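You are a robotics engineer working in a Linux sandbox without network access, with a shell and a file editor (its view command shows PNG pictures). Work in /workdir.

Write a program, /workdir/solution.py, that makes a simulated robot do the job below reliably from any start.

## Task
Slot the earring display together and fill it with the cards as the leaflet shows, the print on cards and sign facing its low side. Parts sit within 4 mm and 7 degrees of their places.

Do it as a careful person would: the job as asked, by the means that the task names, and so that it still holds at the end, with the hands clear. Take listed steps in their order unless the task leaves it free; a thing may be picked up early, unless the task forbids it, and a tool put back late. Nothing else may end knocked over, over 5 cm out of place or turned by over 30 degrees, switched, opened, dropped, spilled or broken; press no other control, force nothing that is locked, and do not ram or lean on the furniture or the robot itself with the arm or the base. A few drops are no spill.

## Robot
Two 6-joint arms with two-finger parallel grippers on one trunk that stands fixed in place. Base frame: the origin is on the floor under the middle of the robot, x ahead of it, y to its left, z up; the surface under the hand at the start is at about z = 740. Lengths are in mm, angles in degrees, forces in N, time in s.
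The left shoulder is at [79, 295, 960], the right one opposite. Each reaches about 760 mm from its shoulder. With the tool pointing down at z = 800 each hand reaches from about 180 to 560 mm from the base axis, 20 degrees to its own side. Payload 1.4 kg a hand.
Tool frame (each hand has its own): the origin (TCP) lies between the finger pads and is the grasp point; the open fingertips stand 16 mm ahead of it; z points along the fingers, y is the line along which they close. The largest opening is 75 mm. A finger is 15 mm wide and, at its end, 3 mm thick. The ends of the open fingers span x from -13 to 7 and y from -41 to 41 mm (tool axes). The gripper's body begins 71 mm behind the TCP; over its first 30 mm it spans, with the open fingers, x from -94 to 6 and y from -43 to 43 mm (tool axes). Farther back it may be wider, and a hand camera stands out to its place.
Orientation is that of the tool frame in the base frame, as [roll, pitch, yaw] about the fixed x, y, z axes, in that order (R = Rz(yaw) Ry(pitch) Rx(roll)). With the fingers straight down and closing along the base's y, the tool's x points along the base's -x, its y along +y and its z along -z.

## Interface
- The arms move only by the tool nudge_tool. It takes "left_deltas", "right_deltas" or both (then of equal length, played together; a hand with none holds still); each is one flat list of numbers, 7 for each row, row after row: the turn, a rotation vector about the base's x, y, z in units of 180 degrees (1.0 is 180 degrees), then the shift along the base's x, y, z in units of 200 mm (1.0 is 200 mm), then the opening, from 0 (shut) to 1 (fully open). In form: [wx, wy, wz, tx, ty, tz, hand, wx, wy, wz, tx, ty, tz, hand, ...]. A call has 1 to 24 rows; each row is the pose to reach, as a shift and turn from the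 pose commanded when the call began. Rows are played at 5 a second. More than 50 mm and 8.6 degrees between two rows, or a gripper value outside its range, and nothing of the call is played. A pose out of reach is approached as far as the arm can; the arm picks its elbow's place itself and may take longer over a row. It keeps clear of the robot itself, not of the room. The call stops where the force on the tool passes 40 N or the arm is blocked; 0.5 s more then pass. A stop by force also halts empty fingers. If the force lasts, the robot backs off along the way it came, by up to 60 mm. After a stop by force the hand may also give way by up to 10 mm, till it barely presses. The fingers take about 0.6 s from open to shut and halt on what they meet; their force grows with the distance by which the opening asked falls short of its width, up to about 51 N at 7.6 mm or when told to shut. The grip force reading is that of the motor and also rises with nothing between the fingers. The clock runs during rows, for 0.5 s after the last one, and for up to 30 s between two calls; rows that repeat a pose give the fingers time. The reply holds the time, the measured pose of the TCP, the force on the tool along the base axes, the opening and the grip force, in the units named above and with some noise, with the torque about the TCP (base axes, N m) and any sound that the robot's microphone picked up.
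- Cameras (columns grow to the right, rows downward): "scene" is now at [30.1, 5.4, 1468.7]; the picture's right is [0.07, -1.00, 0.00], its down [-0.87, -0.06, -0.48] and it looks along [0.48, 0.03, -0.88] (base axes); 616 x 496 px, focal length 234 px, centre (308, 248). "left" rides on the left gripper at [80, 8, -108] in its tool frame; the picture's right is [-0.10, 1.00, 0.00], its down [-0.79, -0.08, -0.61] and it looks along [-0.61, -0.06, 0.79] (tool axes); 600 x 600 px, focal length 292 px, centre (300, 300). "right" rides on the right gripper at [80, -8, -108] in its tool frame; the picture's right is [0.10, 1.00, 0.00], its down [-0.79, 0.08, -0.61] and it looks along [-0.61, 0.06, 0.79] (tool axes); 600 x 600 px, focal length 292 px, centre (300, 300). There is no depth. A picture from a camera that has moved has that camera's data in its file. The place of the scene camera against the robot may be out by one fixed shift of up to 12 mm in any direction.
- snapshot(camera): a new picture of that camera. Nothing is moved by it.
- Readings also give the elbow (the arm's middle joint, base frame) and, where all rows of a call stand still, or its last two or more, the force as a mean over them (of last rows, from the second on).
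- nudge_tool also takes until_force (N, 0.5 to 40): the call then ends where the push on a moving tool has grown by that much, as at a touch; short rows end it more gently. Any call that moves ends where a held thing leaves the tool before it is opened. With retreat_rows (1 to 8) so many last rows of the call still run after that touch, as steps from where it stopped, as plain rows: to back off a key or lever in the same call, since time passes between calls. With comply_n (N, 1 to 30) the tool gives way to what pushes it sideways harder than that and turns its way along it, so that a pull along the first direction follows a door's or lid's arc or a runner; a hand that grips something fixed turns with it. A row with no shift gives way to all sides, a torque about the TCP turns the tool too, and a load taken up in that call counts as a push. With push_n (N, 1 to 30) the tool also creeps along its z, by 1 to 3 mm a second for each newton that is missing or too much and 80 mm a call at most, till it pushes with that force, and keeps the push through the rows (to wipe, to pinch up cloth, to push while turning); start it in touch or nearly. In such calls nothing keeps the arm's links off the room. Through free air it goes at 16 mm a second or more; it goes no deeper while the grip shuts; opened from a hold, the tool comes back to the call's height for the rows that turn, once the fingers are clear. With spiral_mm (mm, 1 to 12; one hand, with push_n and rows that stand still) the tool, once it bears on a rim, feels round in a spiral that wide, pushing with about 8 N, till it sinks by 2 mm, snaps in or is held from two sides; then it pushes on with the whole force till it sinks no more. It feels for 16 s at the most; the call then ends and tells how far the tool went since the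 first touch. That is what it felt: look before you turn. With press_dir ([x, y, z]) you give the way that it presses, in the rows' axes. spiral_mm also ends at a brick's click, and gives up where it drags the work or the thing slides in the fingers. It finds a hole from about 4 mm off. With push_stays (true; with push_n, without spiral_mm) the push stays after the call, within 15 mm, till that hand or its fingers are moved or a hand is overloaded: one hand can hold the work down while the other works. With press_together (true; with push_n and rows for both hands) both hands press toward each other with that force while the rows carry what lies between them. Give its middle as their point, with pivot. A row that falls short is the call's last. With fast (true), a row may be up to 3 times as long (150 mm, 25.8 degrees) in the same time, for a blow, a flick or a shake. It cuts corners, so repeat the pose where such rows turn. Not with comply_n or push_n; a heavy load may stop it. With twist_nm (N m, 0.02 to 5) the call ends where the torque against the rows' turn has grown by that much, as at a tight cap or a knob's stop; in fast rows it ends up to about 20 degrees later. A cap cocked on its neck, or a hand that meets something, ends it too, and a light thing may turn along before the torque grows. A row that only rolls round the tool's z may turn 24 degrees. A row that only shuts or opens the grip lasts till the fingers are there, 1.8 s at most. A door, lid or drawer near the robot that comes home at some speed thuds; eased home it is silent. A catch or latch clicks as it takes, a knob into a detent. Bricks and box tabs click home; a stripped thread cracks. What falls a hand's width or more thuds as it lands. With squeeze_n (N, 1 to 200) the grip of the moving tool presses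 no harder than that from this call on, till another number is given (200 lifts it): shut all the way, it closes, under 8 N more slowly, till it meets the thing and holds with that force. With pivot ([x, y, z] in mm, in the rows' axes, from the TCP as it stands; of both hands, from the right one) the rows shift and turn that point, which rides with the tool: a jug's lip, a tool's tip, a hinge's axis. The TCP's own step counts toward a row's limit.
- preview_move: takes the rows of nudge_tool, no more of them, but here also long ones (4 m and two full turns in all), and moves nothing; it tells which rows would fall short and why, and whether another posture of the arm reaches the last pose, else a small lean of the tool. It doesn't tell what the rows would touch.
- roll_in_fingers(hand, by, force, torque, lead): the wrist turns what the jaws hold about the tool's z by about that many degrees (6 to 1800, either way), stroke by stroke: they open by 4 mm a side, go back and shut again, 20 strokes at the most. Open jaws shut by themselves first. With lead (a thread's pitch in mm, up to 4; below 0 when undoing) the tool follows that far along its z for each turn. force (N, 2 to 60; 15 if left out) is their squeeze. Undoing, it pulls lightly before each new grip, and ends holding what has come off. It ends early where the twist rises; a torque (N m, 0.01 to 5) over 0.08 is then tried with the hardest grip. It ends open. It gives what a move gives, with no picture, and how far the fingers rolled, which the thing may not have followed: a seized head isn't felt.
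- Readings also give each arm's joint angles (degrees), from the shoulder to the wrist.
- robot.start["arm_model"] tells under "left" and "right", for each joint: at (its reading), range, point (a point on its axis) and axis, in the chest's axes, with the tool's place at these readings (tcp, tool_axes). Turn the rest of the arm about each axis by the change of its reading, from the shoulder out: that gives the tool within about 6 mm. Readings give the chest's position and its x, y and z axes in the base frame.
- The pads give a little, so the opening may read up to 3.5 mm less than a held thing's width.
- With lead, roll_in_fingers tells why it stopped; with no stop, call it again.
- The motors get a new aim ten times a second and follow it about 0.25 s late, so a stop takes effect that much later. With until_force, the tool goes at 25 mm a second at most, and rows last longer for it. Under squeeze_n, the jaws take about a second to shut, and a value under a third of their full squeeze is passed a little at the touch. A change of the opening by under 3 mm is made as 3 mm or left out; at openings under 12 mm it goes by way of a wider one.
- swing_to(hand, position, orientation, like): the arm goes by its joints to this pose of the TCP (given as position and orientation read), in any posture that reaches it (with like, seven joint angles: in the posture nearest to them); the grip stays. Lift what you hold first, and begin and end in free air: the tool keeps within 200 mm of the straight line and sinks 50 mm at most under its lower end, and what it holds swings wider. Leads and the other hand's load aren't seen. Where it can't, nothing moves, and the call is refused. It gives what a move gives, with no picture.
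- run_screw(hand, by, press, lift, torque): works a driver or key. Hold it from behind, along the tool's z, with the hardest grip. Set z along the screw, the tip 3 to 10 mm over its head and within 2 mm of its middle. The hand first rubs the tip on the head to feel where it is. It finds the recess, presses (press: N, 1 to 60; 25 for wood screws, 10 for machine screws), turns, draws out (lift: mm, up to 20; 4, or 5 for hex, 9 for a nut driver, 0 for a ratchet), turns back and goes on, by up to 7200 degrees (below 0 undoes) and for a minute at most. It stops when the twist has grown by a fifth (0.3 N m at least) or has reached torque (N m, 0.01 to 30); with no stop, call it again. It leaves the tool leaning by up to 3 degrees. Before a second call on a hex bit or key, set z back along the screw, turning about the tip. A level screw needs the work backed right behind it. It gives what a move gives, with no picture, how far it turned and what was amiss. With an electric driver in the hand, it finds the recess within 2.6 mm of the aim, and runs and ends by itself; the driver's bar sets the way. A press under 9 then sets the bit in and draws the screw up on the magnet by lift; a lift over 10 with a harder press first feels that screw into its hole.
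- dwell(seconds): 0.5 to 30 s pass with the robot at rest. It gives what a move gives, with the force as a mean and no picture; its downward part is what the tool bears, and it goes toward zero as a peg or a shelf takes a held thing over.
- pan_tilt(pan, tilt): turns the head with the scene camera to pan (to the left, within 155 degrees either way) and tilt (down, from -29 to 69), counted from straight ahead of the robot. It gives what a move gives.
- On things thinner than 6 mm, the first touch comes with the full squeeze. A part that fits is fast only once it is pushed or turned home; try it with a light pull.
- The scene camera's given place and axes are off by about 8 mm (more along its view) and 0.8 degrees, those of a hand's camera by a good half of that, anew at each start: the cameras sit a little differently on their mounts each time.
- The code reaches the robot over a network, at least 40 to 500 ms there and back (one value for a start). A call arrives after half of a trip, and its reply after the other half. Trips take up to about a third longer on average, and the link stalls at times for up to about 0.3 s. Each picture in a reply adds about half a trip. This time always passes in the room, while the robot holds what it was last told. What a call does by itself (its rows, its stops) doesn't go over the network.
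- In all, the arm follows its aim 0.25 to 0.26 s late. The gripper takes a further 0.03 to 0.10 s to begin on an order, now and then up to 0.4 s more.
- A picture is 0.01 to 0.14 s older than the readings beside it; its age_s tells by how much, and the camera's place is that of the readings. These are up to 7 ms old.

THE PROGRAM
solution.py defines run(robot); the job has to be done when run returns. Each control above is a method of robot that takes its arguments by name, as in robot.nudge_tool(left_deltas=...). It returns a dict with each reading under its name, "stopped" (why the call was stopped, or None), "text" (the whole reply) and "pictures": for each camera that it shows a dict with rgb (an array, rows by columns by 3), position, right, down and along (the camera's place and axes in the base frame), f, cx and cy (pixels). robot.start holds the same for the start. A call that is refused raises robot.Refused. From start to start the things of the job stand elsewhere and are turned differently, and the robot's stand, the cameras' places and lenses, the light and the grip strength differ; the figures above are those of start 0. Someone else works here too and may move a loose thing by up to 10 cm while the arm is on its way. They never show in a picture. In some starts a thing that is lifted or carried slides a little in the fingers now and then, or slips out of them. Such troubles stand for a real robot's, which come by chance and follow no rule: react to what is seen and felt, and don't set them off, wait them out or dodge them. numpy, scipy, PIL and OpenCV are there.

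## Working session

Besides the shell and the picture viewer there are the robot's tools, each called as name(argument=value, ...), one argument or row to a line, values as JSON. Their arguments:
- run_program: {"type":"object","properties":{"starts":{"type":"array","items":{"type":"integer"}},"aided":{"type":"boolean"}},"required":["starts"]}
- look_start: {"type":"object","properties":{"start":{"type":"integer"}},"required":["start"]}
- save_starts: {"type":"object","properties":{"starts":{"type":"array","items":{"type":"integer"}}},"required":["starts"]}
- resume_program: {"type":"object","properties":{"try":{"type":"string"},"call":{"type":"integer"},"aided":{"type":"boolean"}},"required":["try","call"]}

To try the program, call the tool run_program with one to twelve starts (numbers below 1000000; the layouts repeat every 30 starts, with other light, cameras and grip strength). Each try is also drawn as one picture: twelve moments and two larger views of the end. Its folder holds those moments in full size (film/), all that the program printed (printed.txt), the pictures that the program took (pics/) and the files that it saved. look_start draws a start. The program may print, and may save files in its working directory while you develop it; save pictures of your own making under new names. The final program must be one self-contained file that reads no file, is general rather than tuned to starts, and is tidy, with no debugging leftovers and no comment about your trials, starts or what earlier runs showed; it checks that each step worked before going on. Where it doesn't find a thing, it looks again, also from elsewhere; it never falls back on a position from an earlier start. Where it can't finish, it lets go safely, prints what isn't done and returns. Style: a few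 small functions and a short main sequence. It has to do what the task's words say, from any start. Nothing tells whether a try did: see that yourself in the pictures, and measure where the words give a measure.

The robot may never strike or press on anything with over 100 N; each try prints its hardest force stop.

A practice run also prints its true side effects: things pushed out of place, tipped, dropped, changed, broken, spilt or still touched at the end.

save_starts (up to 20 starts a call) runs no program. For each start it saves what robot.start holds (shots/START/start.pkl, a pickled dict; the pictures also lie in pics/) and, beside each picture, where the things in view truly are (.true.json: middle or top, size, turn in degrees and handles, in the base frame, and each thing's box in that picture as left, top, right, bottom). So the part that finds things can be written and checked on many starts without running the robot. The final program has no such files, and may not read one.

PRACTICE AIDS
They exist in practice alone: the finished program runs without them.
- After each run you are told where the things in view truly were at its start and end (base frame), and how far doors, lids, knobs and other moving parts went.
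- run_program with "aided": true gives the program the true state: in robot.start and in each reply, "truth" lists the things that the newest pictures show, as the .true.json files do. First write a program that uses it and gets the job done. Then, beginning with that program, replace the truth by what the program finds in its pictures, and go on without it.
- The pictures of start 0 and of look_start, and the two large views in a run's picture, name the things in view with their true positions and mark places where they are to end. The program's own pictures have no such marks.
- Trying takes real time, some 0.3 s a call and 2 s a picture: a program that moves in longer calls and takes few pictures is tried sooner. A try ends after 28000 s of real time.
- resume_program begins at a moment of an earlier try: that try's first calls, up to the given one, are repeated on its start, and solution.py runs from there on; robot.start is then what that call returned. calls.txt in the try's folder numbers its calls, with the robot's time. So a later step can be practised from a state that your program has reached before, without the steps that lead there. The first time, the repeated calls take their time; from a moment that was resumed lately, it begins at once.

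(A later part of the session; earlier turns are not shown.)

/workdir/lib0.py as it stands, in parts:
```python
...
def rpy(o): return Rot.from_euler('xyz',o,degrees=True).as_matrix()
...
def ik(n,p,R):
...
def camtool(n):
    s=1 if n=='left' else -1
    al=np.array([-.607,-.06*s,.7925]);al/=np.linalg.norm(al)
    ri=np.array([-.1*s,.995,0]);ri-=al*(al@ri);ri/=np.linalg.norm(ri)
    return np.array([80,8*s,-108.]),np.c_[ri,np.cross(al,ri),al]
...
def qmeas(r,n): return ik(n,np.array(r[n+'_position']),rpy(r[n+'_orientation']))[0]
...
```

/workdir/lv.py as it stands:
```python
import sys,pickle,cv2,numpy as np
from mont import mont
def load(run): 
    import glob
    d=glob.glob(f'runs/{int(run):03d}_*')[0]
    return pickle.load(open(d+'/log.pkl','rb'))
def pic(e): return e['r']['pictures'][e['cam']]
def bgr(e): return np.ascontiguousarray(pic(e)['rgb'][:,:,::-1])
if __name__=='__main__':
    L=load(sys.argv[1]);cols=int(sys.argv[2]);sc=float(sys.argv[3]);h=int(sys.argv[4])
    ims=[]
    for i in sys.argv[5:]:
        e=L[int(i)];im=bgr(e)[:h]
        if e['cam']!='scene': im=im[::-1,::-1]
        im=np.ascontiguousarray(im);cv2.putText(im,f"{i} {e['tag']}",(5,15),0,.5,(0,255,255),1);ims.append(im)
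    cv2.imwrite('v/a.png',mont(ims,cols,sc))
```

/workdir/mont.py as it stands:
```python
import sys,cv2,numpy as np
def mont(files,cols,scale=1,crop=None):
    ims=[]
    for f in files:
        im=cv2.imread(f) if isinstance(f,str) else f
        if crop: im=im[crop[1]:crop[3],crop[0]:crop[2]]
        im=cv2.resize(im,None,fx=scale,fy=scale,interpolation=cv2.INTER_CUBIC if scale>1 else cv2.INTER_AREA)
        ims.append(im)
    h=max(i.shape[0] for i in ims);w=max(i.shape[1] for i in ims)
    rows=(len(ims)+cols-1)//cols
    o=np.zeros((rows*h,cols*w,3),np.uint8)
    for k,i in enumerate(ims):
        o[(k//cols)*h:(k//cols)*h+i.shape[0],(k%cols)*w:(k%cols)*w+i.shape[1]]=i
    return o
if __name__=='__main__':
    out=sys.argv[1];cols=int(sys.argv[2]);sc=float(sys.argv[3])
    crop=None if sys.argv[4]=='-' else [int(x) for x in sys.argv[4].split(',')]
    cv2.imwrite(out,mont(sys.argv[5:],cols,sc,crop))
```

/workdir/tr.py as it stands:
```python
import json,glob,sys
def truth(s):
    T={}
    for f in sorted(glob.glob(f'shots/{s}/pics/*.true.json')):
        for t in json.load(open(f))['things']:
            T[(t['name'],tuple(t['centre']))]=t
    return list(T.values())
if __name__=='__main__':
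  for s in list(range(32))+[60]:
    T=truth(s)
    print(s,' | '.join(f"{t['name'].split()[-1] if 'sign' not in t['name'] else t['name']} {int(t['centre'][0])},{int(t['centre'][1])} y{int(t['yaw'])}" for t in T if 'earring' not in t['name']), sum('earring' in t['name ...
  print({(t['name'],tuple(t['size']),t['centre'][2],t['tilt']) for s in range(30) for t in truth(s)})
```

View /workdir/v/a.png

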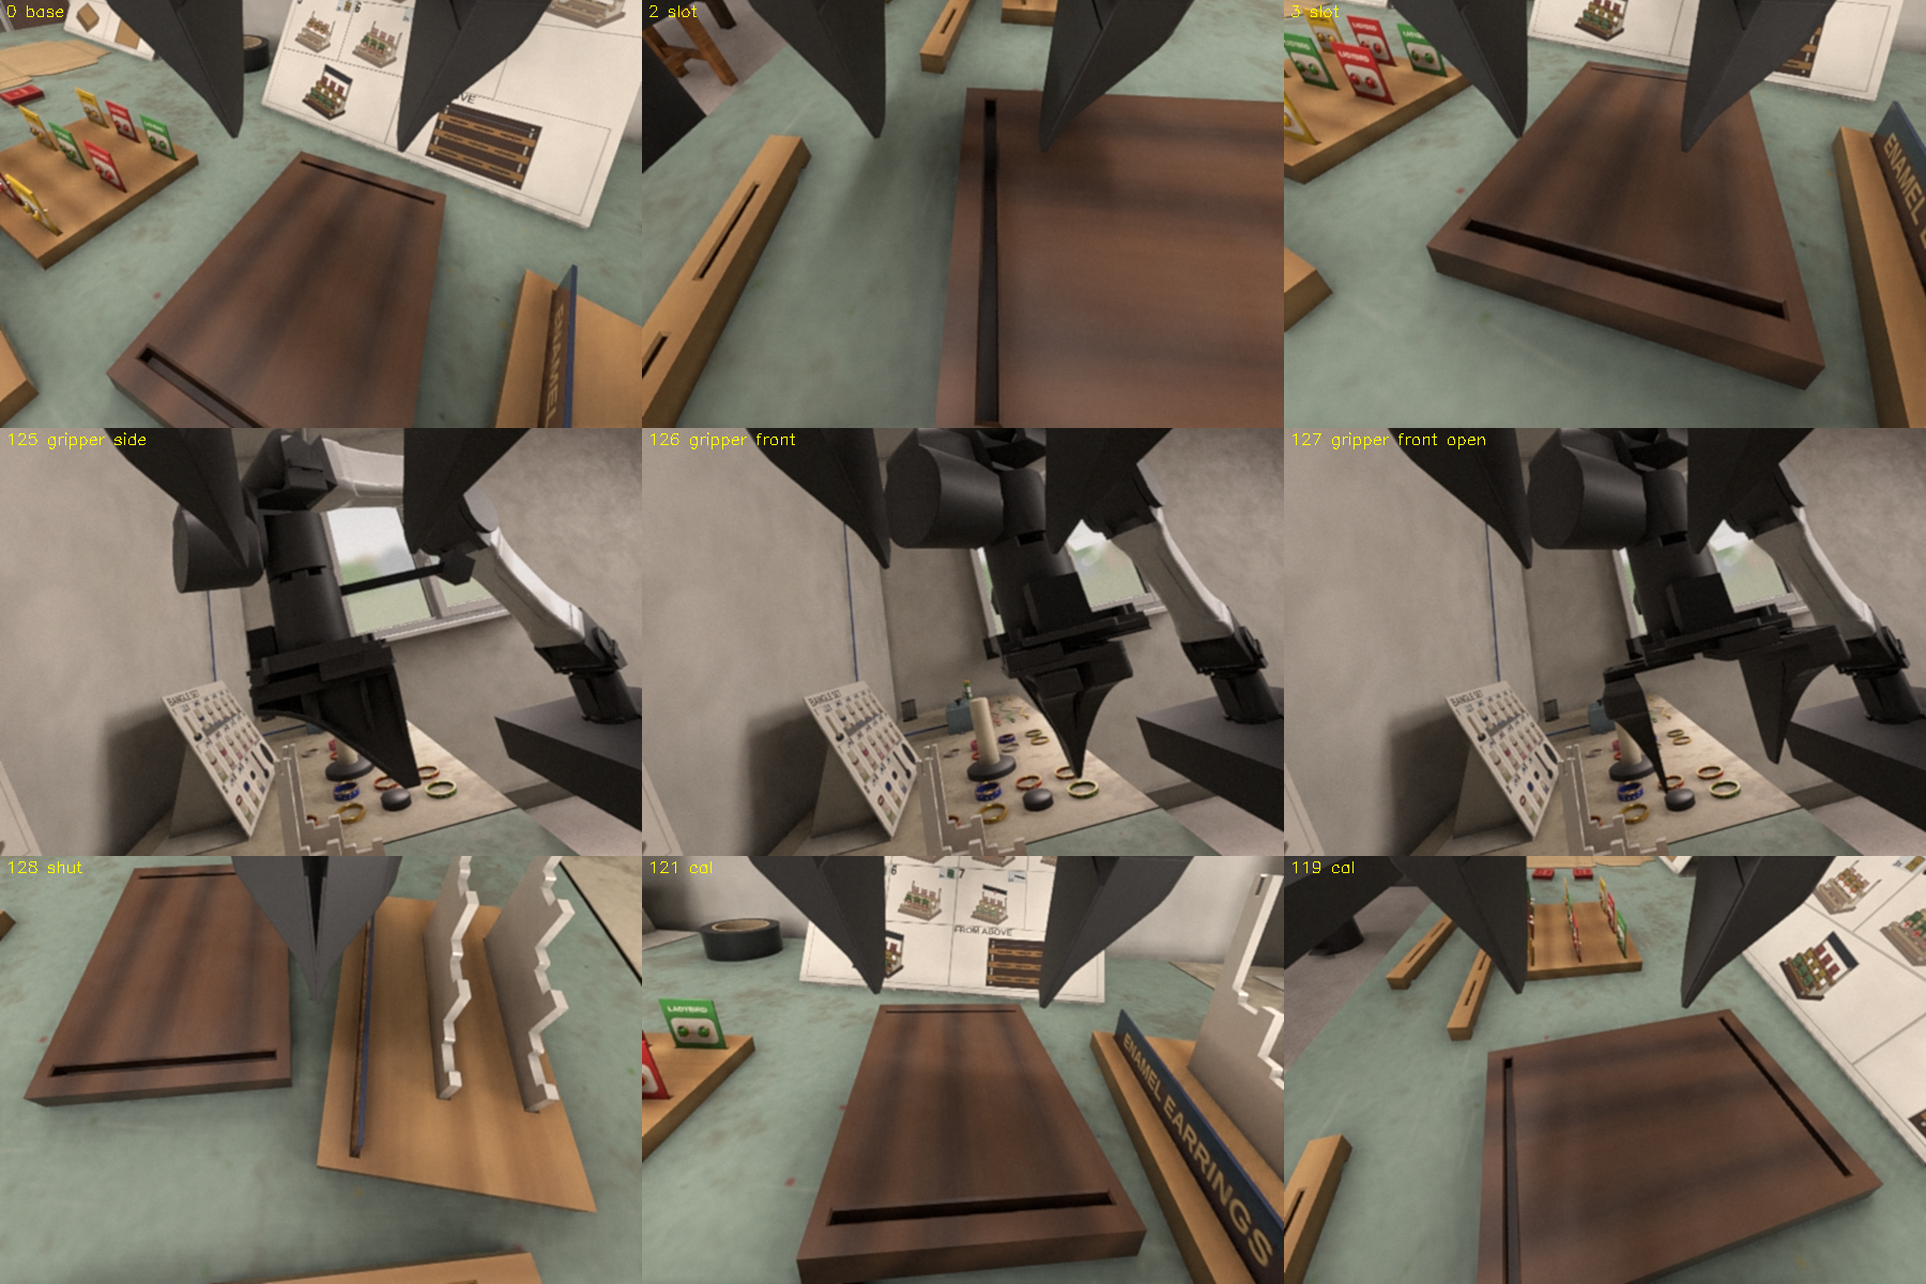

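```bash
cd /workdir
cat > vis0.py <<'E'
import numpy as np,cv2
from scipy.spatial.transform import Rotation as Rot
from scipy.ndimage import map_coordinates
def T(R=np.eye(3),p=(0,0,0)):
    M=np.eye(4);M[:3,:3]=R;M[:3,3]=p;return M
def tw(v): return T(Rot.from_rotvec(v[3:6],degrees=True).as_matrix(),v[:3])
def untw(M): return np.r_[M[:3,3],Rot.from_matrix(M[:3,:3]).as_rotvec(degrees=True)]
def flat(x,y,yaw,z=740): return tw([x,y,z,0,0,yaw])
def app(M,P): return P@M[:3,:3].T+M[:3,3]
inv=np.linalg.inv
def loop(P): P=np.array(P,float);return [[a,b] for a,b in zip(P,np.roll(P,-1,0))]
def rect(cx,cy,w,h,z): return loop([[cx-w/2,cy-h/2,z],[cx+w/2,cy-h/2,z],[cx+w/2,cy+h/2,z],[cx-w/2,cy+h/2,z]])
def block(w,h,t,z0=0): 
    a,b=rect(0,0,w,h,z0+t),rect(0,0,w,h,z0)
    return dict(edges=a+b+[[p[0],q[0]] for p,q in zip(a,b)],boxes=[[[-w/2,-h/2,z0],[w/2,h/2,z0+t]]])
def camT(p):
    R=np.c_[p['right'],p['down'],p['along']];return T(Rot.from_matrix(R).as_matrix(),p['position'])
class View:
    def __init__(s,p):
        s.rgb=p['rgb'];s.f,s.c=p['f'],np.array([p['cx'],p['cy']])-.5;s.T=camT(p)
        s.im=cv2.GaussianBlur(np.sqrt(s.rgb.astype(np.float32)+4)*16,(0,0),.7)
        s.gx=cv2.Sobel(s.im,-1,1,0)/8;s.gy=cv2.Sobel(s.im,-1,0,1)/8
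    def proj(s,P): return P[...,:2]/P[...,2:]*s.f+s.c
def samples(v,M,model,step=4,others=()):
    E=np.array(model['edges'],float);C=app(M,E);P=[];D=[];I=[]
    for i,(e,c) in enumerate(zip(E,C)):
        if c[:,2].min()<15: continue
        n=int(min(150,np.linalg.norm(np.diff(v.proj(c),axis=0))/step))
        if n<1: continue
        t=(np.arange(n)+.5)/n;P.append(e[0]+t[:,None]*(e[1]-e[0]));D.append(np.tile((e[1]-e[0])/np.linalg.norm(e[1]-e[0]),(n,1)));I+=[i]*n
    P,D,I=np.vstack(P),np.vstack(D),np.array(I);C=app(M,P);u=v.proj(C)
    ok=(u>3).all(1)&(u<np.array(v.rgb.shape[1::-1])-4).all(1)
    for m2,M2 in [(model,M)]+list(others):
        Mi=inv(M2);o=Mi[:3,3];d=app(Mi,C)-o
        for lo,hi in np.array(m2['boxes'],float):
            with np.errstate(all='ignore'): a,b=(lo+.1-o)/d,(hi-.1-o)/d
            t0=np.minimum(a,b).max(1);t1=np.maximum(a,b).min(1);ok&=~((t0<t1)&(t0<1)&(t1>0))
    if hasattr(v,'mask'): ok[ok]&=~v.mask[u[ok,1].astype(int),u[ok,0].astype(int)]
    return P[ok],D[ok],I[ok]
def normals(v,M,P,D):
    u=v.proj(app(M,P));t=v.proj(app(M,P+D*.1))-u;t/=np.linalg.norm(t,axis=1)[:,None];return u,np.c_[-t[:,1],t[:,0]]
def search(v,u,n,I,r):
    s=np.arange(-r,r+.01,.5);X=(u[:,None]+s[None,:,None]*n[:,None]).astype(np.float32)
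    g=cv2.remap(v.gx,X[...,0],X[...,1],cv2.INTER_CUBIC)*n[:,0,None,None]+cv2.remap(v.gy,X[...,0],X[...,1],cv2.INTER_CUBIC)*n[:,1,None,None]
    h=g.copy();c=np.ones(len(g))
    for k in (1,2):
        m=I[k:]==I[:-k];h[k:][m]+=g[:-k][m];h[:-k][m]+=g[k:][m];c[k:]+=m;c[:-k]+=m
    G=np.linalg.norm(h,axis=2)/c[:,None]
    pk=(G[:,1:-1]>G[:,:-2])&(G[:,1:-1]>=G[:,2:])
    sc=np.where(pk,np.minimum(G[:,1:-1],12)*np.exp(-.5*(s[1:-1]/(r*.6))**2),0);k=sc.argmax(1)+1;j=np.arange(len(G))
    a,b,c=G[j,k-1],G[j,k],G[j,k+1];d=s[k]+.25*(a-c)/np.minimum(a-2*b+c,-1e-6)
    return np.where(sc.max(1)>0,d,0),np.where(sc.max(1)>0,np.clip((b-1.5)/6,0,1),0)
def fit(pairs,x,sig,ranges=(12,8,5,3,2,2)):
    "pairs: (view, model, f(x)->cam_from_obj)"
    x=np.array(x,float);x0=x.copy();sig=np.array(sig,float)
    for r in ranges:
        obs=[]
        for v,m,f in pairs:
            M=f(x);P,D,I=samples(v,M,m,others=[(m2,f2(x)) for v2,m2,f2 in pairs if v2 is v and f2 is not f])
            if len(P)==0: continue
            u,n=normals(v,M,P,D);d,w=search(v,u,n,I,r);obs.append((v,f,P,n,(u*n).sum(1)+d,w,I))
        res=lambda x:np.concatenate([(v.proj(app(f(x),P))*n).sum(1)-t for v,f,P,n,t,w,I in obs])
        w0=np.concatenate([o[5] for o in obs]);e=res(x);J=np.array([(res(x+1e-3*k)-e)/1e-3 for k in np.eye(len(x))]).T;dx=np.zeros(len(x))
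        for it in range(8):
            w=w0/(1+((e+J@dx)/(r*.15*(2 if it<3 else 1)))**2)
            H=J.T@(J*w[:,None])+np.diag(1/sig**2);dx=-np.linalg.solve(H,J.T@(w*e)+(x-x0)/sig**2)
        x=x+dx
    return x,obs,res(x)
def draw(v,items,sc=2):
    im=cv2.resize(np.ascontiguousarray(v.rgb[:,:,::-1]),None,fx=sc,fy=sc,interpolation=cv2.INTER_CUBIC)
    for m,M in items:
        P,D,I=samples(v,M,m,others=[o for o in items if o[1] is not M])
        for u in (v.proj(app(M,P))+.5)*sc: im[int(u[1]),int(u[0])]=(255,255,0)
    return im
def coarse(v,items,rng=30,rolls=(-4,-2,0,2,4)):
    "camera turn that best lays the edges on the picture"
    ang=np.arange(8)*np.pi/8
    G=np.array([cv2.GaussianBlur(np.minimum(np.linalg.norm(v.gx*np.cos(a)+v.gy*np.sin(a),axis=2),10),(0,0),2) for a in ang]);G-=G.mean(0)
    C=[];K=[]
    for m,M in items:
        P,D,I=samples(v,M,m,8)
        if len(P): u,n=normals(v,M,P,D);C.append(app(M,P));K.append(np.round(np.arctan2(n[:,1],n[:,0])/np.pi*8).astype(int)%8)
    C,K=np.vstack(C),np.concatenate(K);a=np.arange(-rng,rng+1,3)/292*57.3
    W=np.array(np.meshgrid(a,a,rolls)).reshape(3,-1).T;u=v.proj(np.einsum('kij,nj->kni',Rot.from_rotvec(W,degrees=True).as_matrix(),C)).round().astype(int).clip(0,599)
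    return tw(np.r_[0,0,0,W[G[K,u[...,1],u[...,0]].sum(1).argmax()]])
def rectify(v,M,x0,x1,y0,y1,z,sc):
    X,Y=np.meshgrid(np.arange(x0,x1,1/sc),np.arange(y1,y0,-1/sc));u=v.proj(app(M,np.stack([X,Y,X*0+z],-1))).astype(np.float32)
    return cv2.remap(np.ascontiguousarray(v.rgb[:,:,::-1]),u[...,0],u[...,1],cv2.INTER_CUBIC)
E
cat > a1.py <<'E'
from vis0 import *;from lv import *;from lib0 import ik,rpy,qmeas
np.set_printoptions(precision=2,suppress=True,linewidth=200)
L=load(6);base=block(232,160,22);hold=block(194,156,16);rail=block(228,18,18)
B=flat(484,-21,9);ims=[];out={}
for i,e in enumerate(L):
    if e['cam']!='right' or i==128: continue
    v=View(pic(e));v.mask=np.zeros((600,600),bool);v.mask[270:]=1
    M0=inv(v.T)@B;M1=coarse(v,[(base,M0)])@M0
    x,obs,r=fit([(v,base,lambda x:tw(x)@M1)],np.zeros(6),[20,20,20,5,5,5],(12,8,8,5,3,2,2))
    M=tw(x)@M1;Tc=B@inv(M);out[i]=M
    tool=T(rpy(e['r']['right_orientation']),e['r']['right_position']);tt=Tc@inv(v.T)@tool
    print(i,e['tag'],'tcp err',tt[:3,3]-tool[:3,3],'rot',untw(tt@inv(tool))[3:],'dq',ik('right',tt[:3,3],tt[:3,:3])[0]-qmeas(e['r'],'right'),np.median(abs(r)).round(2),len(r))
    if i in(0,2,3,121): ims.append(draw(v,[(base,M)],1.5)[:450])
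pickle.dump(out,open('v/base6.pkl','wb'))
cv2.imwrite('v/a.png',mont(ims,2))
E
python3 a1.py
```

```text
Traceback (most recent call last):
  File "/workdir/a1.py", line 11, in <module>
    tool=T(rpy(e['r']['right_orientation']),e['r']['right_position']);tt=Tc@inv(v.T)@tool
               ~~~~~~^^^^^^^^^^^^^^^^^^^^^
KeyError: 'right_orientation'
```

```bash
cd /workdir; python3 - <<'E'
from vis0 import *;from lv import *;from lib0 import *
np.set_printoptions(precision=4,suppress=True,linewidth=200)
L=load(6);print({k:v for k,v in L[7]['r'].items() if k not in('pictures','truth')}); print({k:v for k,v in pic(L[7]).items() if k!='rgb'})
for i in (7,10,13): 
    r=L[i-1]['r'];print(untw(inv(T(rpy(r['right_orientation']),r['right_position']))@camT(pic(L[i]))))
for s in (0,1,2):
  S=pickle.load(open(f'shots/{s}/start.pkl','rb'))
  for n in ('left','right'): print(n,untw(inv(T(rpy(S[n+'_orientation']),S[n+'_position']))@camT(S['pictures'][n])))
print(untw(T(camtool('right')[1],camtool('right')[0])))
E
```

```text
{'stopped': None, 'text': 'taken', 'taken': ''}
{'position': array([359.8, -96. , 953.2]), 'right': array([-0.7089,  0.7043, -0.0392]), 'down': array([0.3728, 0.4213, 0.8268]), 'along': array([ 0.5988,  0.5715, -0.5611]), 'f': 292.1, 'cx': 300.0, 'cy': 300.0, 'age_s': 0.037}
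[  79.2723   -9.164  -107.1518  -30.3791  -27.7782   81.1262]
[  79.6794   -8.5696 -106.9845  -30.3874  -27.8619   81.09  ]
[  79.3019   -8.9036 -106.9859  -30.3931  -27.7525   81.0921]
left [  79.5751    7.6357 -107.7725  -28.2546  -31.3211   91.8033]
right [  79.5031   -6.2655 -106.8871  -30.3873  -27.6604   81.1934]
left [  80.0479    7.3846 -107.9429  -28.4813  -31.3692   91.7589]
right [  78.8778   -6.9481 -107.3805  -30.5424  -27.6931   81.0563]
left [  79.7951    7.9121 -107.8579  -28.4098  -31.4596   91.7547]
right [  80.7858   -8.4288 -106.9815  -30.4713  -27.8273   81.1102]
[  80.       -8.     -108.      -30.4271  -27.6037   81.006 ]
```

```bash
cd /workdir; cat >> vis0.py <<'E'
from lib0 import camtool
MOUNT={n:T(camtool(n)[1],camtool(n)[0]) for n in('left','right')}
E
sed -i "s/tool=T(rpy(e\['r'\]\['right_orientation'\]),e\['r'\]\['right_position'\])/tool=v.T@inv(MOUNT['right'])/; s/qmeas(e\['r'\],'right')/ik('right',tool[:3,3],tool[:3,:3])[0]/" a1.py; python3 a1.py
```

```text
0 base tcp err [-0.98 -5.1   0.89] rot [ 1.77  0.34 -1.13] dq [-1.04 -1.56  2.42 -1.55  1.48  0.77] 0.1 223
1 slot tcp err [-18.17   5.17   6.27] rot [ 3.26  3.47 -1.41] dq [ 0.3  -2.7   2.95 -0.5   4.75  1.74] 0.27 227
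2 slot tcp err [-9.96  0.61  3.33] rot [ 0.11  6.52 -1.2 ] dq [-0.9   2.46 -5.15  7.15  4.69  0.45] 0.19 66
3 slot tcp err [-3.43  0.95  1.19] rot [-1.92  1.78 -2.14] dq [ 0.6   1.64 -3.61  4.91 -1.24  2.49] 0.14 257
4 base tcp err [-2.67 -1.47  3.25] rot [-0.18  0.46 -1.3 ] dq [ 0.03 -0.4  -0.15  1.02 -0.29  1.3 ] 0.13 244
7 j01 tcp err [-2.7  -1.41  2.83] rot [-0.2   0.48 -1.3 ] dq [ 0.04 -0.35 -0.13  0.97 -0.3   1.32] 0.12 245
10 j0-1 tcp err [-1.11 -3.59  2.8 ] rot [-0.08  0.46 -1.55] dq [-0.32 -0.43  0.02  0.82 -0.19  1.23] 0.13 243
13 j11 tcp err [-1.35 -3.24  2.23] rot [-0.38  0.59 -1.58] dq [-0.23 -0.13 -0.36  1.19 -0.34  1.31] 0.09 240
16 j1-1 tcp err [-1.23 -4.1   2.92] rot [ 0.26  0.35 -1.49] dq [-0.44 -0.83  0.69  0.25  0.05  1.13] 0.16 246
19 j21 tcp err [-1.42 -2.59  2.93] rot [-0.42  0.62 -1.55] dq [-0.14 -0.03 -0.72  1.48 -0.39  1.35] 0.09 242
22 j2-1 tcp err [-1.41 -3.58  2.56] rot [ 0.05  0.41 -1.48] dq [-0.33 -0.62  0.41  0.49 -0.1   1.18] 0.15 246
25 j31 tcp err [-1.2  -3.22  2.79] rot [-0.19  0.52 -1.54] dq [-0.26 -0.28 -0.23  1.04 -0.24  1.26] 0.11 241
28 j3-1 tcp err [-1.85 -3.51  2.34] rot [ 0.04  0.41 -1.41] dq [-0.28 -0.68  0.56  0.41 -0.11  1.16] 0.16 247
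31 j41 tcp err [-1.87 -2.75  2.58] rot [ 0.01  0.51 -1.44] dq [-0.22 -0.48  0.17  0.7  -0.09  1.25] 0.12 246
34 j4-1 tcp err [-1.65 -3.29  2.78] rot [-0.12  0.49 -1.48] dq [-0.25 -0.46  0.07  0.84 -0.2   1.23] 0.12 243
37 j51 tcp err [-1.53 -2.99  2.69] rot [-0.22  0.46 -1.53] dq [-0.19 -0.35 -0.09  0.93 -0.33  1.3 ] 0.14 243
40 j5-1 tcp err [-1.45 -3.45  2.82] rot [-0.16  0.5  -1.53] dq [-0.27 -0.41 -0.03  0.93 -0.23  1.25] 0.13 244
119 cal tcp err [-1.62 -3.83  2.84] rot [ 0.8   0.7  -1.29] dq [-0.65 -0.94  0.97 -0.09  0.87  0.89] 0.13 304
120 cal tcp err [-0.39 -3.98  2.07] rot [ 0.8   1.29 -1.33] dq [-0.88 -0.09 -0.16  0.72  1.23  0.71] 0.03 308
121 cal tcp err [-3.35 -4.4   0.08] rot [ 0.73 -0.09 -1.15] dq [-0.21 -1.34  2.01 -0.82  0.03  1.13] 0.05 304
122 cal tcp err [-3.4  -5.3   1.75] rot [ 1.35 -0.06 -1.3 ] dq [-0.36 -1.87  2.44 -0.84  0.54  1.39] 0.37 329
123 cal tcp err [-0.97 -4.91  2.82] rot [ 0.95  3.14 -0.84] dq [-1.47  0.17 -1.81  3.81  2.1   1.  ] 0.12 347
124 cal tcp err [-1.47 -4.88  1.86] rot [ 1.18  0.36 -1.51] dq [-0.76 -1.82  2.62 -1.29  0.97  0.94] 0.03 220
```

View /workdir/v/a.png

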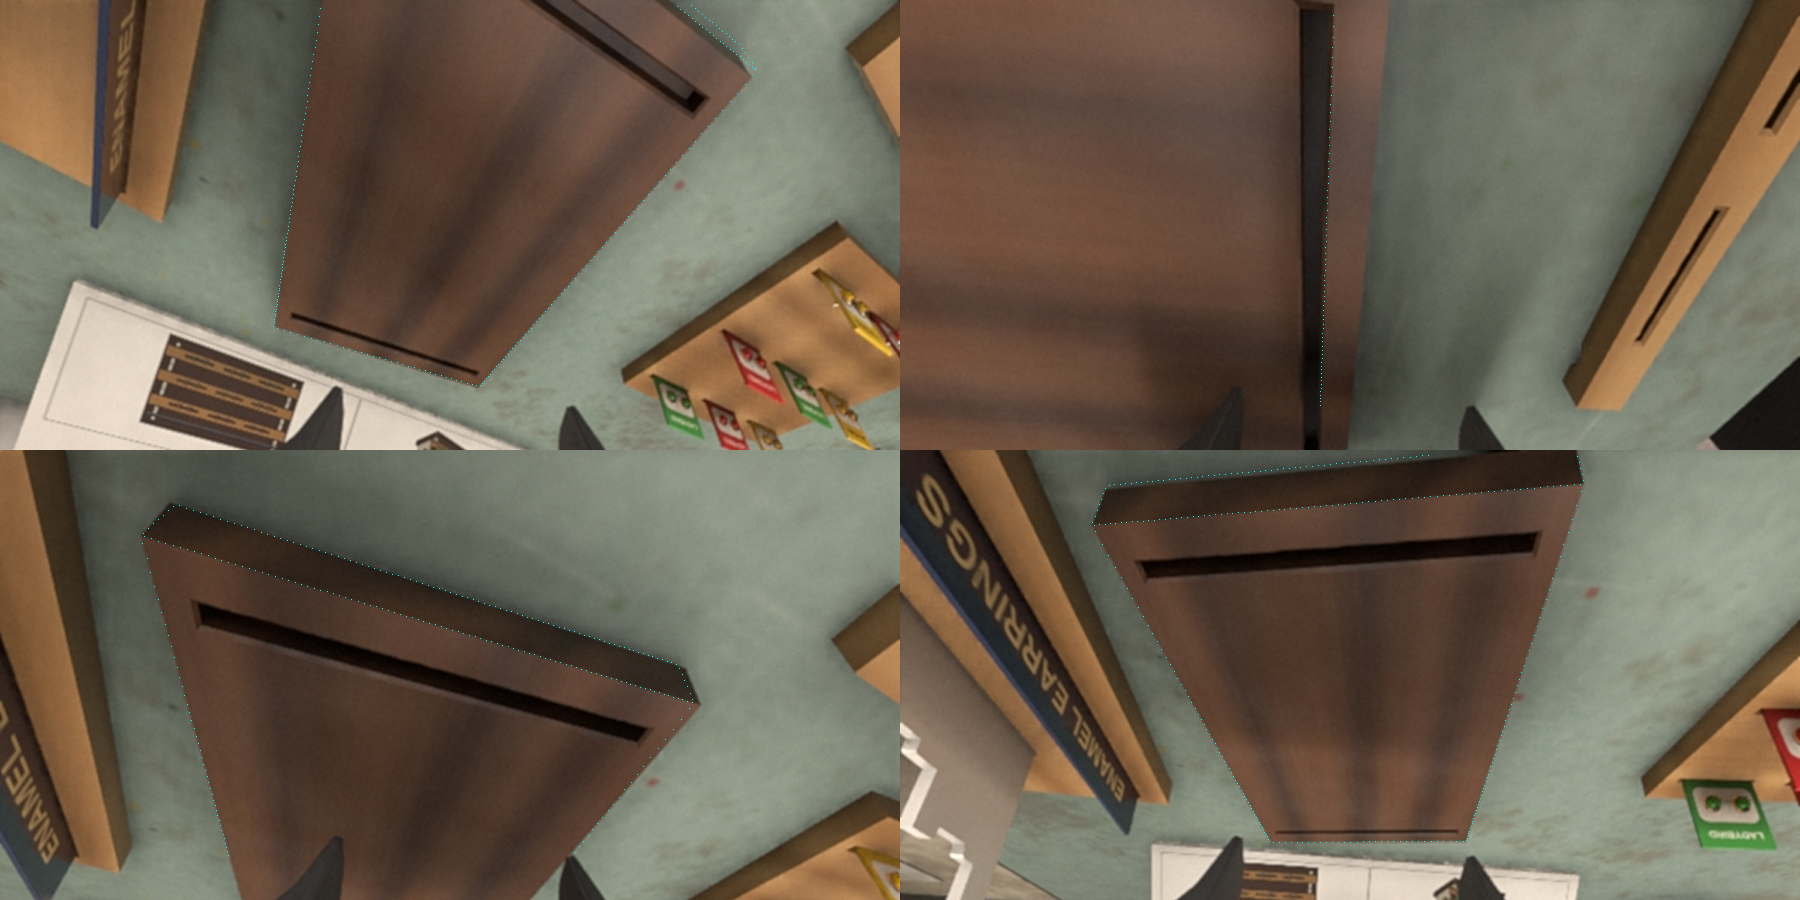

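```bash
cd /workdir; cat >> vis0.py <<'E'
def fitg(scene,x,sig,ranges=(8,5,3,2,2)):
    "scene(x) -> list of (view, model, cam_from_obj); geometry may depend on x"
    x=np.array(x,float);x0=x.copy();sig=np.array(sig,float)
    for r in ranges:
        S=scene(x);obs=[]
        for k,(v,m,M) in enumerate(S):
            try: P,D,I=samples(v,M,m,3,others=[(m2,M2) for j,(v2,m2,M2) in enumerate(S) if v2 is v and j!=k])
            except ValueError: continue
            if len(P)==0: continue
            E=np.array(m['edges'],float);t=np.linalg.norm(P-E[I,0],axis=1)/np.linalg.norm(E[I,1]-E[I,0],axis=1)
            u,n=normals(v,M,P,D);d,w=search(v,u,n,I,r);obs.append((k,I,t[:,None],n,(u*n).sum(1)+d,w))
        def res(x):
            S=scene(x);o=[]
            for k,I,t,n,tg,w in obs:
                v,m,M=S[k];E=np.array(m['edges'],float);o.append((v.proj(app(M,E[I,0]*(1-t)+E[I,1]*t))*n).sum(1)-tg)
            return np.concatenate(o)
        w0=np.concatenate([o[5] for o in obs]);e=res(x);J=np.array([(res(x+1e-3*k)-e)/1e-3 for k in np.eye(len(x))]).T;dx=np.zeros(len(x))
        for it in range(8):
            w=w0/(1+((e+J@dx)/(r*.15*(2 if it<3 else 1)))**2)
            H=J.T@(J*w[:,None])+np.diag(1/sig**2);dx=-np.linalg.solve(H,J.T@(w*e)+(x-x0)/sig**2)
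        x=x+dx
    return x,np.sqrt(np.diag(inv(H)))*.3,res(x)
def grid(im,x0,y1,sc,step=10):
    im=im.copy()
    for x in range(int(np.ceil(x0/step))*step,int(x0+im.shape[1]/sc)+1,step):
        u=int(round((x-x0)*sc));im[::6,min(u,im.shape[1]-1)]=(255,255,0);cv2.putText(im,str(x),(u+2,10),0,.35,(0,255,255))
    for y in range(int(np.floor(y1/step))*step,int(y1-im.shape[0]/sc),-step):
        u=int(round((y1-y)*sc));im[min(u,im.shape[0]-1),::6]=(255,255,0);cv2.putText(im,str(y),(2,u-2),0,.35,(0,255,255))
    return im
E
cat > a2.py <<'E'
from vis0 import *;from lv import *;from lib0 import ik,rpy,qmeas
np.set_printoptions(precision=2,suppress=True,linewidth=200)
L=load(6);out=pickle.load(open('v/base6.pkl','rb'));ids=[0,3,4,119,120,121,122,123,124];V=[]
B=flat(484,-21,9)
for i in ids:
    v=View(pic(L[i]));v.mask=np.zeros((600,600),bool);v.mask[270:]=1;V.append(v)
def scene(x):
    m=block(232,x[1],x[0],22-x[0]);return [(v,m,tw(x[2+6*k:8+6*k])@out[i]) for k,(i,v) in enumerate(zip(ids,V))]
x,s,r=fitg(scene,np.r_[18,160,np.zeros(6*len(ids))],np.r_[5,.01,[20,20,20,5,5,5]*len(ids)],(8,8,5,5,3,2,2));print(x[:2],s[:2],np.median(abs(r)))
S=scene(x)
for i,(v,m,M) in zip(ids,S):
    tool=v.T@inv(MOUNT['right']);tt=B@inv(M)@inv(MOUNT['right']);out[i]=M
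    print(i,'tcp err',tt[:3,3]-tool[:3,3],'rot',untw(tt@inv(tool))[3:],'dq',ik('right',tt[:3,3],tt[:3,:3])[0]-ik('right',tool[:3,3],tool[:3,:3])[0])
pickle.dump(out,open('v/base6b.pkl','wb'))
ims=[grid(rectify(S[k][0],S[k][2],-125,-85,-85,85,22,5),-125,85,5) for k in (0,1,2,3,4,5,6,7,8)]
cv2.imwrite('v/a.png',mont(ims,9))
E
python3 a2.py
```

```text
[ 19.7 160. ] [0.02 0.  ] 0.05649461516023635
0 tcp err [-1.   -5.16  0.86] rot [ 1.8   0.33 -1.13] dq [-1.05 -1.59  2.48 -1.6   1.5   0.76]
3 tcp err [-3.87 -3.45  1.01] rot [ 0.66  0.08 -1.05] dq [-0.2  -1.35  2.09 -0.98  0.22  1.  ]
4 tcp err [-3.15 -3.38  2.53] rot [ 0.65  0.13 -1.23] dq [-0.3  -1.5   1.97 -0.76  0.27  1.07]
119 tcp err [-1.89 -4.13  2.55] rot [ 0.95  0.61 -1.28] dq [-0.7  -1.21  1.5  -0.5   0.97  0.85]
120 tcp err [-0.39 -3.98  2.06] rot [ 0.81  1.3  -1.33] dq [-0.89 -0.09 -0.16  0.72  1.23  0.71]
121 tcp err [-3.35 -4.38  0.09] rot [ 0.71 -0.09 -1.14] dq [-0.2  -1.33  2.   -0.8   0.02  1.13]
122 tcp err [-2.99 -3.63 -0.1 ] rot [ 0.55 -0.39 -1.18] dq [ 0.03 -1.07  1.75 -0.52 -0.27  1.45]
123 tcp err [-3.86 -4.52  0.97] rot [ 1.04  0.62 -1.02] dq [-0.7  -1.19  1.52 -0.48  0.69  1.07]
124 tcp err [-1.48 -4.89  1.86] rot [ 1.18  0.36 -1.51] dq [-0.76 -1.83  2.64 -1.3   0.97  0.94]
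```

View /workdir/v/a.png

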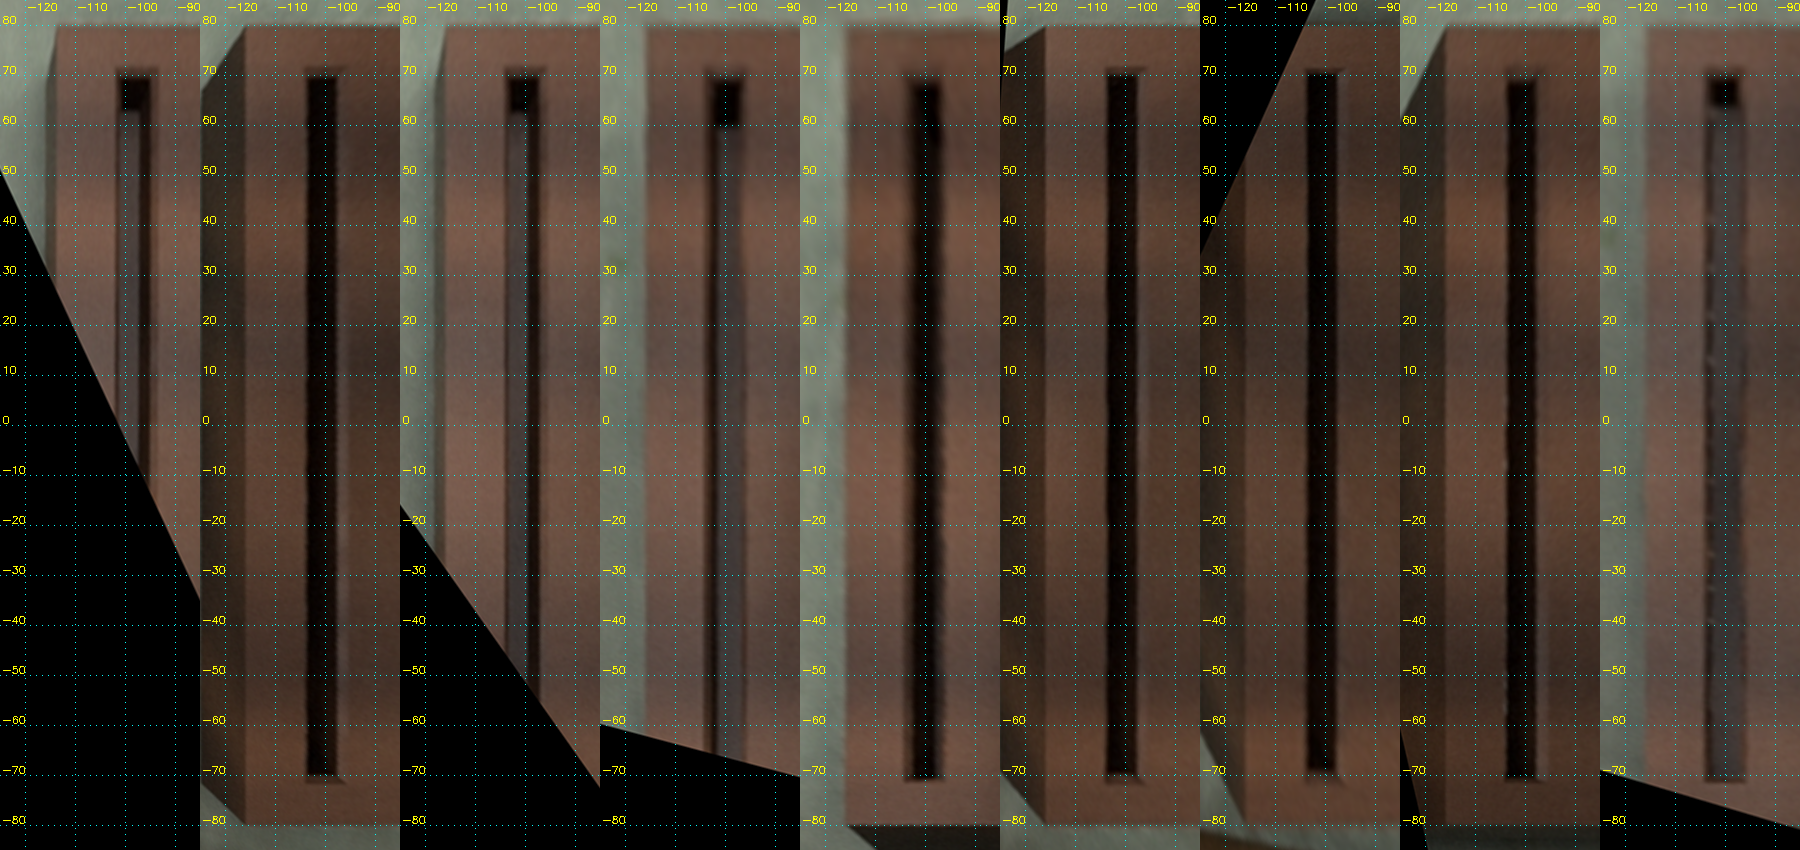

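```bash
cd /workdir; cat > a3.py <<'E'
from vis0 import *;from lv import *;from lib0 import *
L=load(5);ims=[]
S=flat(447,-218,-94,746)
F=S@T(np.array([[0,0,-1.],[-1,0,0],[0,1,0]]))  # plane x=-y_side, y=z_side
for i in (1,2,3):
    v=View(pic(L[i]));ims.append(grid(rectify(v,inv(v.T)@F,-85,85,-10,190,3,3.6),-85,190,3.6))
cv2.imwrite('v/a.png',mont(ims,3))
E
python3 a3.py
```

```text
(no output)
```

View /workdir/v/a.png

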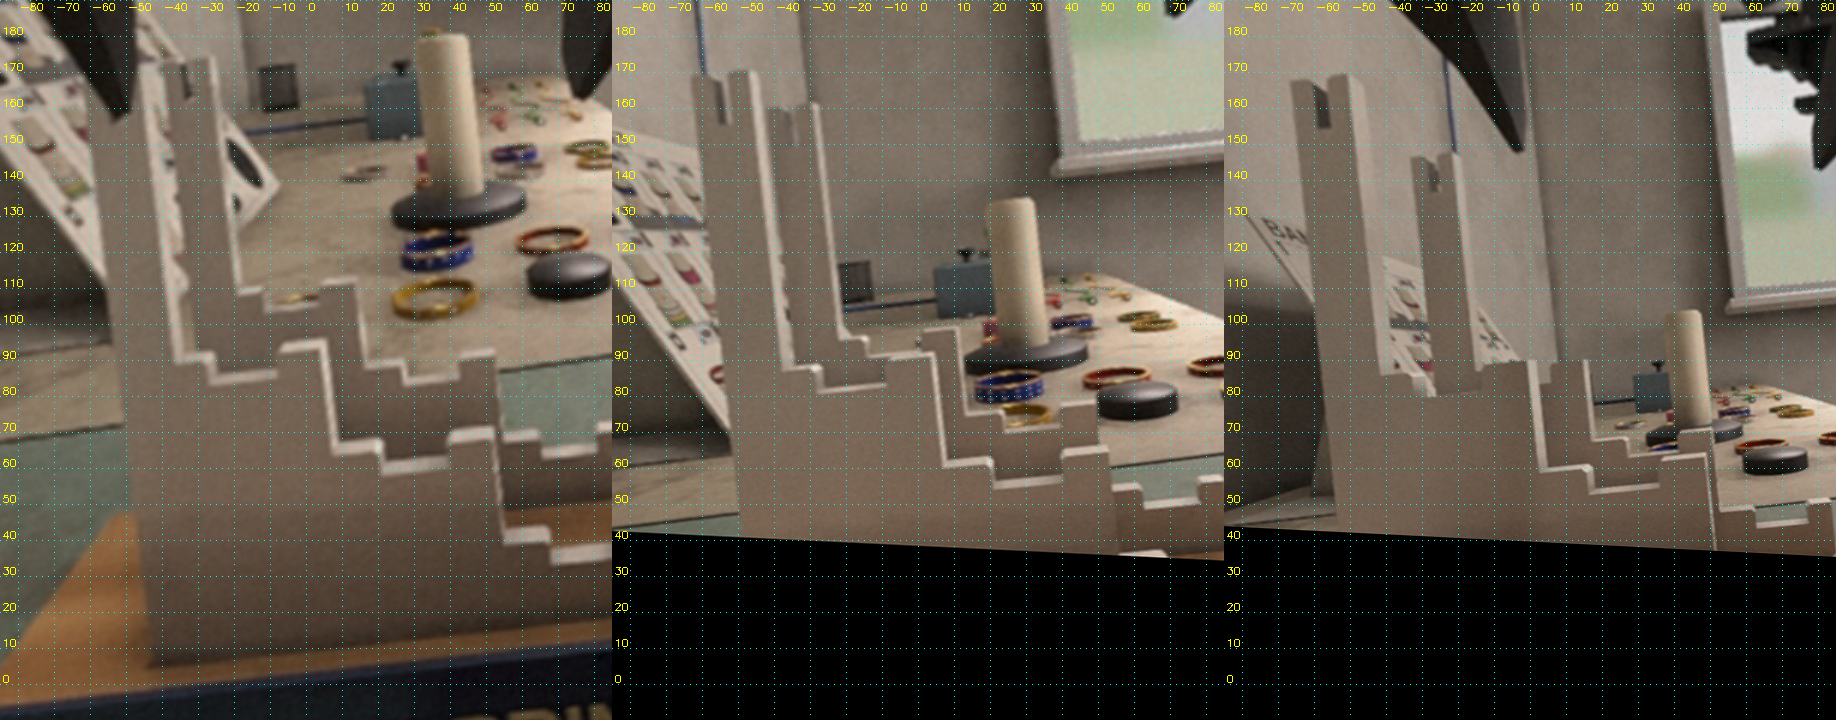

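```bash
cd /workdir; cat > a3.py <<'E'
from vis0 import *;from lv import *;from lib0 import *
np.set_printoptions(precision=2,suppress=True,linewidth=200)
L=load(5);ims=[]
S=flat(447,-218,-94,746)
F=S@T(np.array([[0,0,-1.],[-1,0,0],[0,1,0]]))
def side(g):
    h1,h2,h3,nd,n1,n2,n3,nw,y2,y3,yp,pc,pw,pd,ch=g
    P=[(-70,10),(-70,h1)]
    for n,h,y,hn in((n1,h1,y2,h2),(n2,h2,y3,h3),(n3,h3,yp,176)):
        P+=[(n-nw/2,h),(n-nw/2,h-nd),(n+nw/2,h-nd),(n+nw/2,h),(y,h),(y,hn)]
    P+=[(pc-pw/2,176),(pc-pw/2,176-pd),(pc+pw/2,176-pd),(pc+pw/2,176),(70,176),(70,10)]
    E=[[[x,*a],[x,*b]] for x in(-3,3) for a,b in zip(P,P[1:])]+[[[-3,*a],[3,*a]] for a in P[1:-1]]
    B=[[[-3,a[0],0],[3,b[0],a[1]]] for a,b in zip(P,P[1:]) if b[0]>a[0]]+[[[-3,-70,0],[3,70,h1-nd]],[[-3,y2,0],[3,70,h2-nd]],[[-3,y3,0],[3,70,h3-nd]],[[-3,yp,0],[3,70,176-pd]]]
    return dict(edges=E,boxes=B)
g0=np.array([38,66,94,6,-55,-9,37,19,-33,13,56,63,3.6,12,0])
if __name__=='__main__':
  pts={1:[((-44,5),(70,10)),((5,92.5),(13,94)),((51,68),(-33,66)),((-37,89),(56,94)),((52,39),(-33,38)),((-47,172),(56,176))],
   2:[((-63,169),(70,176)),((3,92),(13,94)),((50,64),(-33,66)),((-39,87),(56,94)),((6,60),(13,66))],
   3:[((-66,167.5),(70,176)),((0,90),(13,94)),((48,63),(-33,66)),((-42,86),(56,94)),((2,59),(13,66))]}
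  from scipy.optimize import least_squares
  V=[];M0=[]
  for i in (1,2,3):
    v=View(pic(L[i]));v.mask=np.zeros((600,600),bool);v.mask[300:]=1;v.mask|=cv2.dilate((v.rgb.max(2)<50).astype(np.uint8),np.ones((7,7)))>0
    u=v.proj(app(inv(v.T)@F,np.array([[*a,3.] for a,b in pts[i]])));Q=np.array([[-3.,*b] for a,b in pts[i]])
    x=least_squares(lambda x:np.r_[(v.proj(app(tw(x)@inv(v.T)@S,Q))-u).ravel(),x*.02],np.zeros(6)).x;print(x)
    V.append(v);M0.append(tw(x)@inv(v.T)@S)
  n=len(g0)
  def scene(x):
    m=side(x[:n]);return [(v,m,tw(x[n+6*k:n+6+6*k])@M0[k]@tw([d,0,0,0,0,0])) for k,v in enumerate(V) for d in (0,x[-1])]
  x,s,r=fitg(scene,np.r_[g0,np.zeros(18),52],np.r_[[3]*n,[20,20,20,5,5,5]*3,.01],(4,4,3,3,2,2,2));print(x[:n],s[:n],np.median(abs(r)))
  Sx=scene(x)
  pickle.dump([Sx[2*k][2] for k in range(3)],open('v/side5.pkl','wb'))
  for k in range(3):
    v,m,M=Sx[2*k];tool=v.T@inv(MOUNT['left']);tt=S@inv(M)@inv(MOUNT['left'])
    print('tcp err',tt[:3,3]-tool[:3,3],'rot',untw(tt@inv(tool))[3:],'dq',ik('left',tt[:3,3],tt[:3,:3])[0]-ik('left',tool[:3,3],tool[:3,:3])[0])
    ims.append(grid(rectify(v,M@inv(S)@F,-85,85,-10,190,3,5),-85,190,5))
  cv2.imwrite('v/a.png',mont(ims[::2],2))
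E
python3 a3.py
```

```text
[ 3.03  3.73 -1.92  0.83 -2.71 -4.99]
[ -0.63  -7.86 -11.75  -2.87  -1.43  -5.82]
[  2.59  -3.68 -14.03  -3.32  -3.21  -7.32]
[ 36.59  65.96  95.06   6.75 -52.02  -7.8   36.13  18.9  -29.6   14.14  54.2   62.2    3.7   13.55   0.  ] [0.1  0.09 0.09 0.02 0.05 0.04 0.04 0.05 0.03 0.03 0.02 0.05 0.09 0.13 0.9 ] 0.32382708051295594
tcp err [ 9.46 -6.3  -0.58] rot [ 0.8  -6.02 -0.02] dq [-1.15  0.16  0.73 -3.47  4.07  2.9 ]
tcp err [  8.99 -16.05   3.95] rot [ 2.25 -5.54  1.59] dq [-2.16  0.98 -3.91  3.29  5.38  4.79]
tcp err [ 8.61 -9.36  0.63] rot [-0.13 -6.08  2.22] dq [-1.28  1.07 -0.89 -2.01  4.39  4.17]
```

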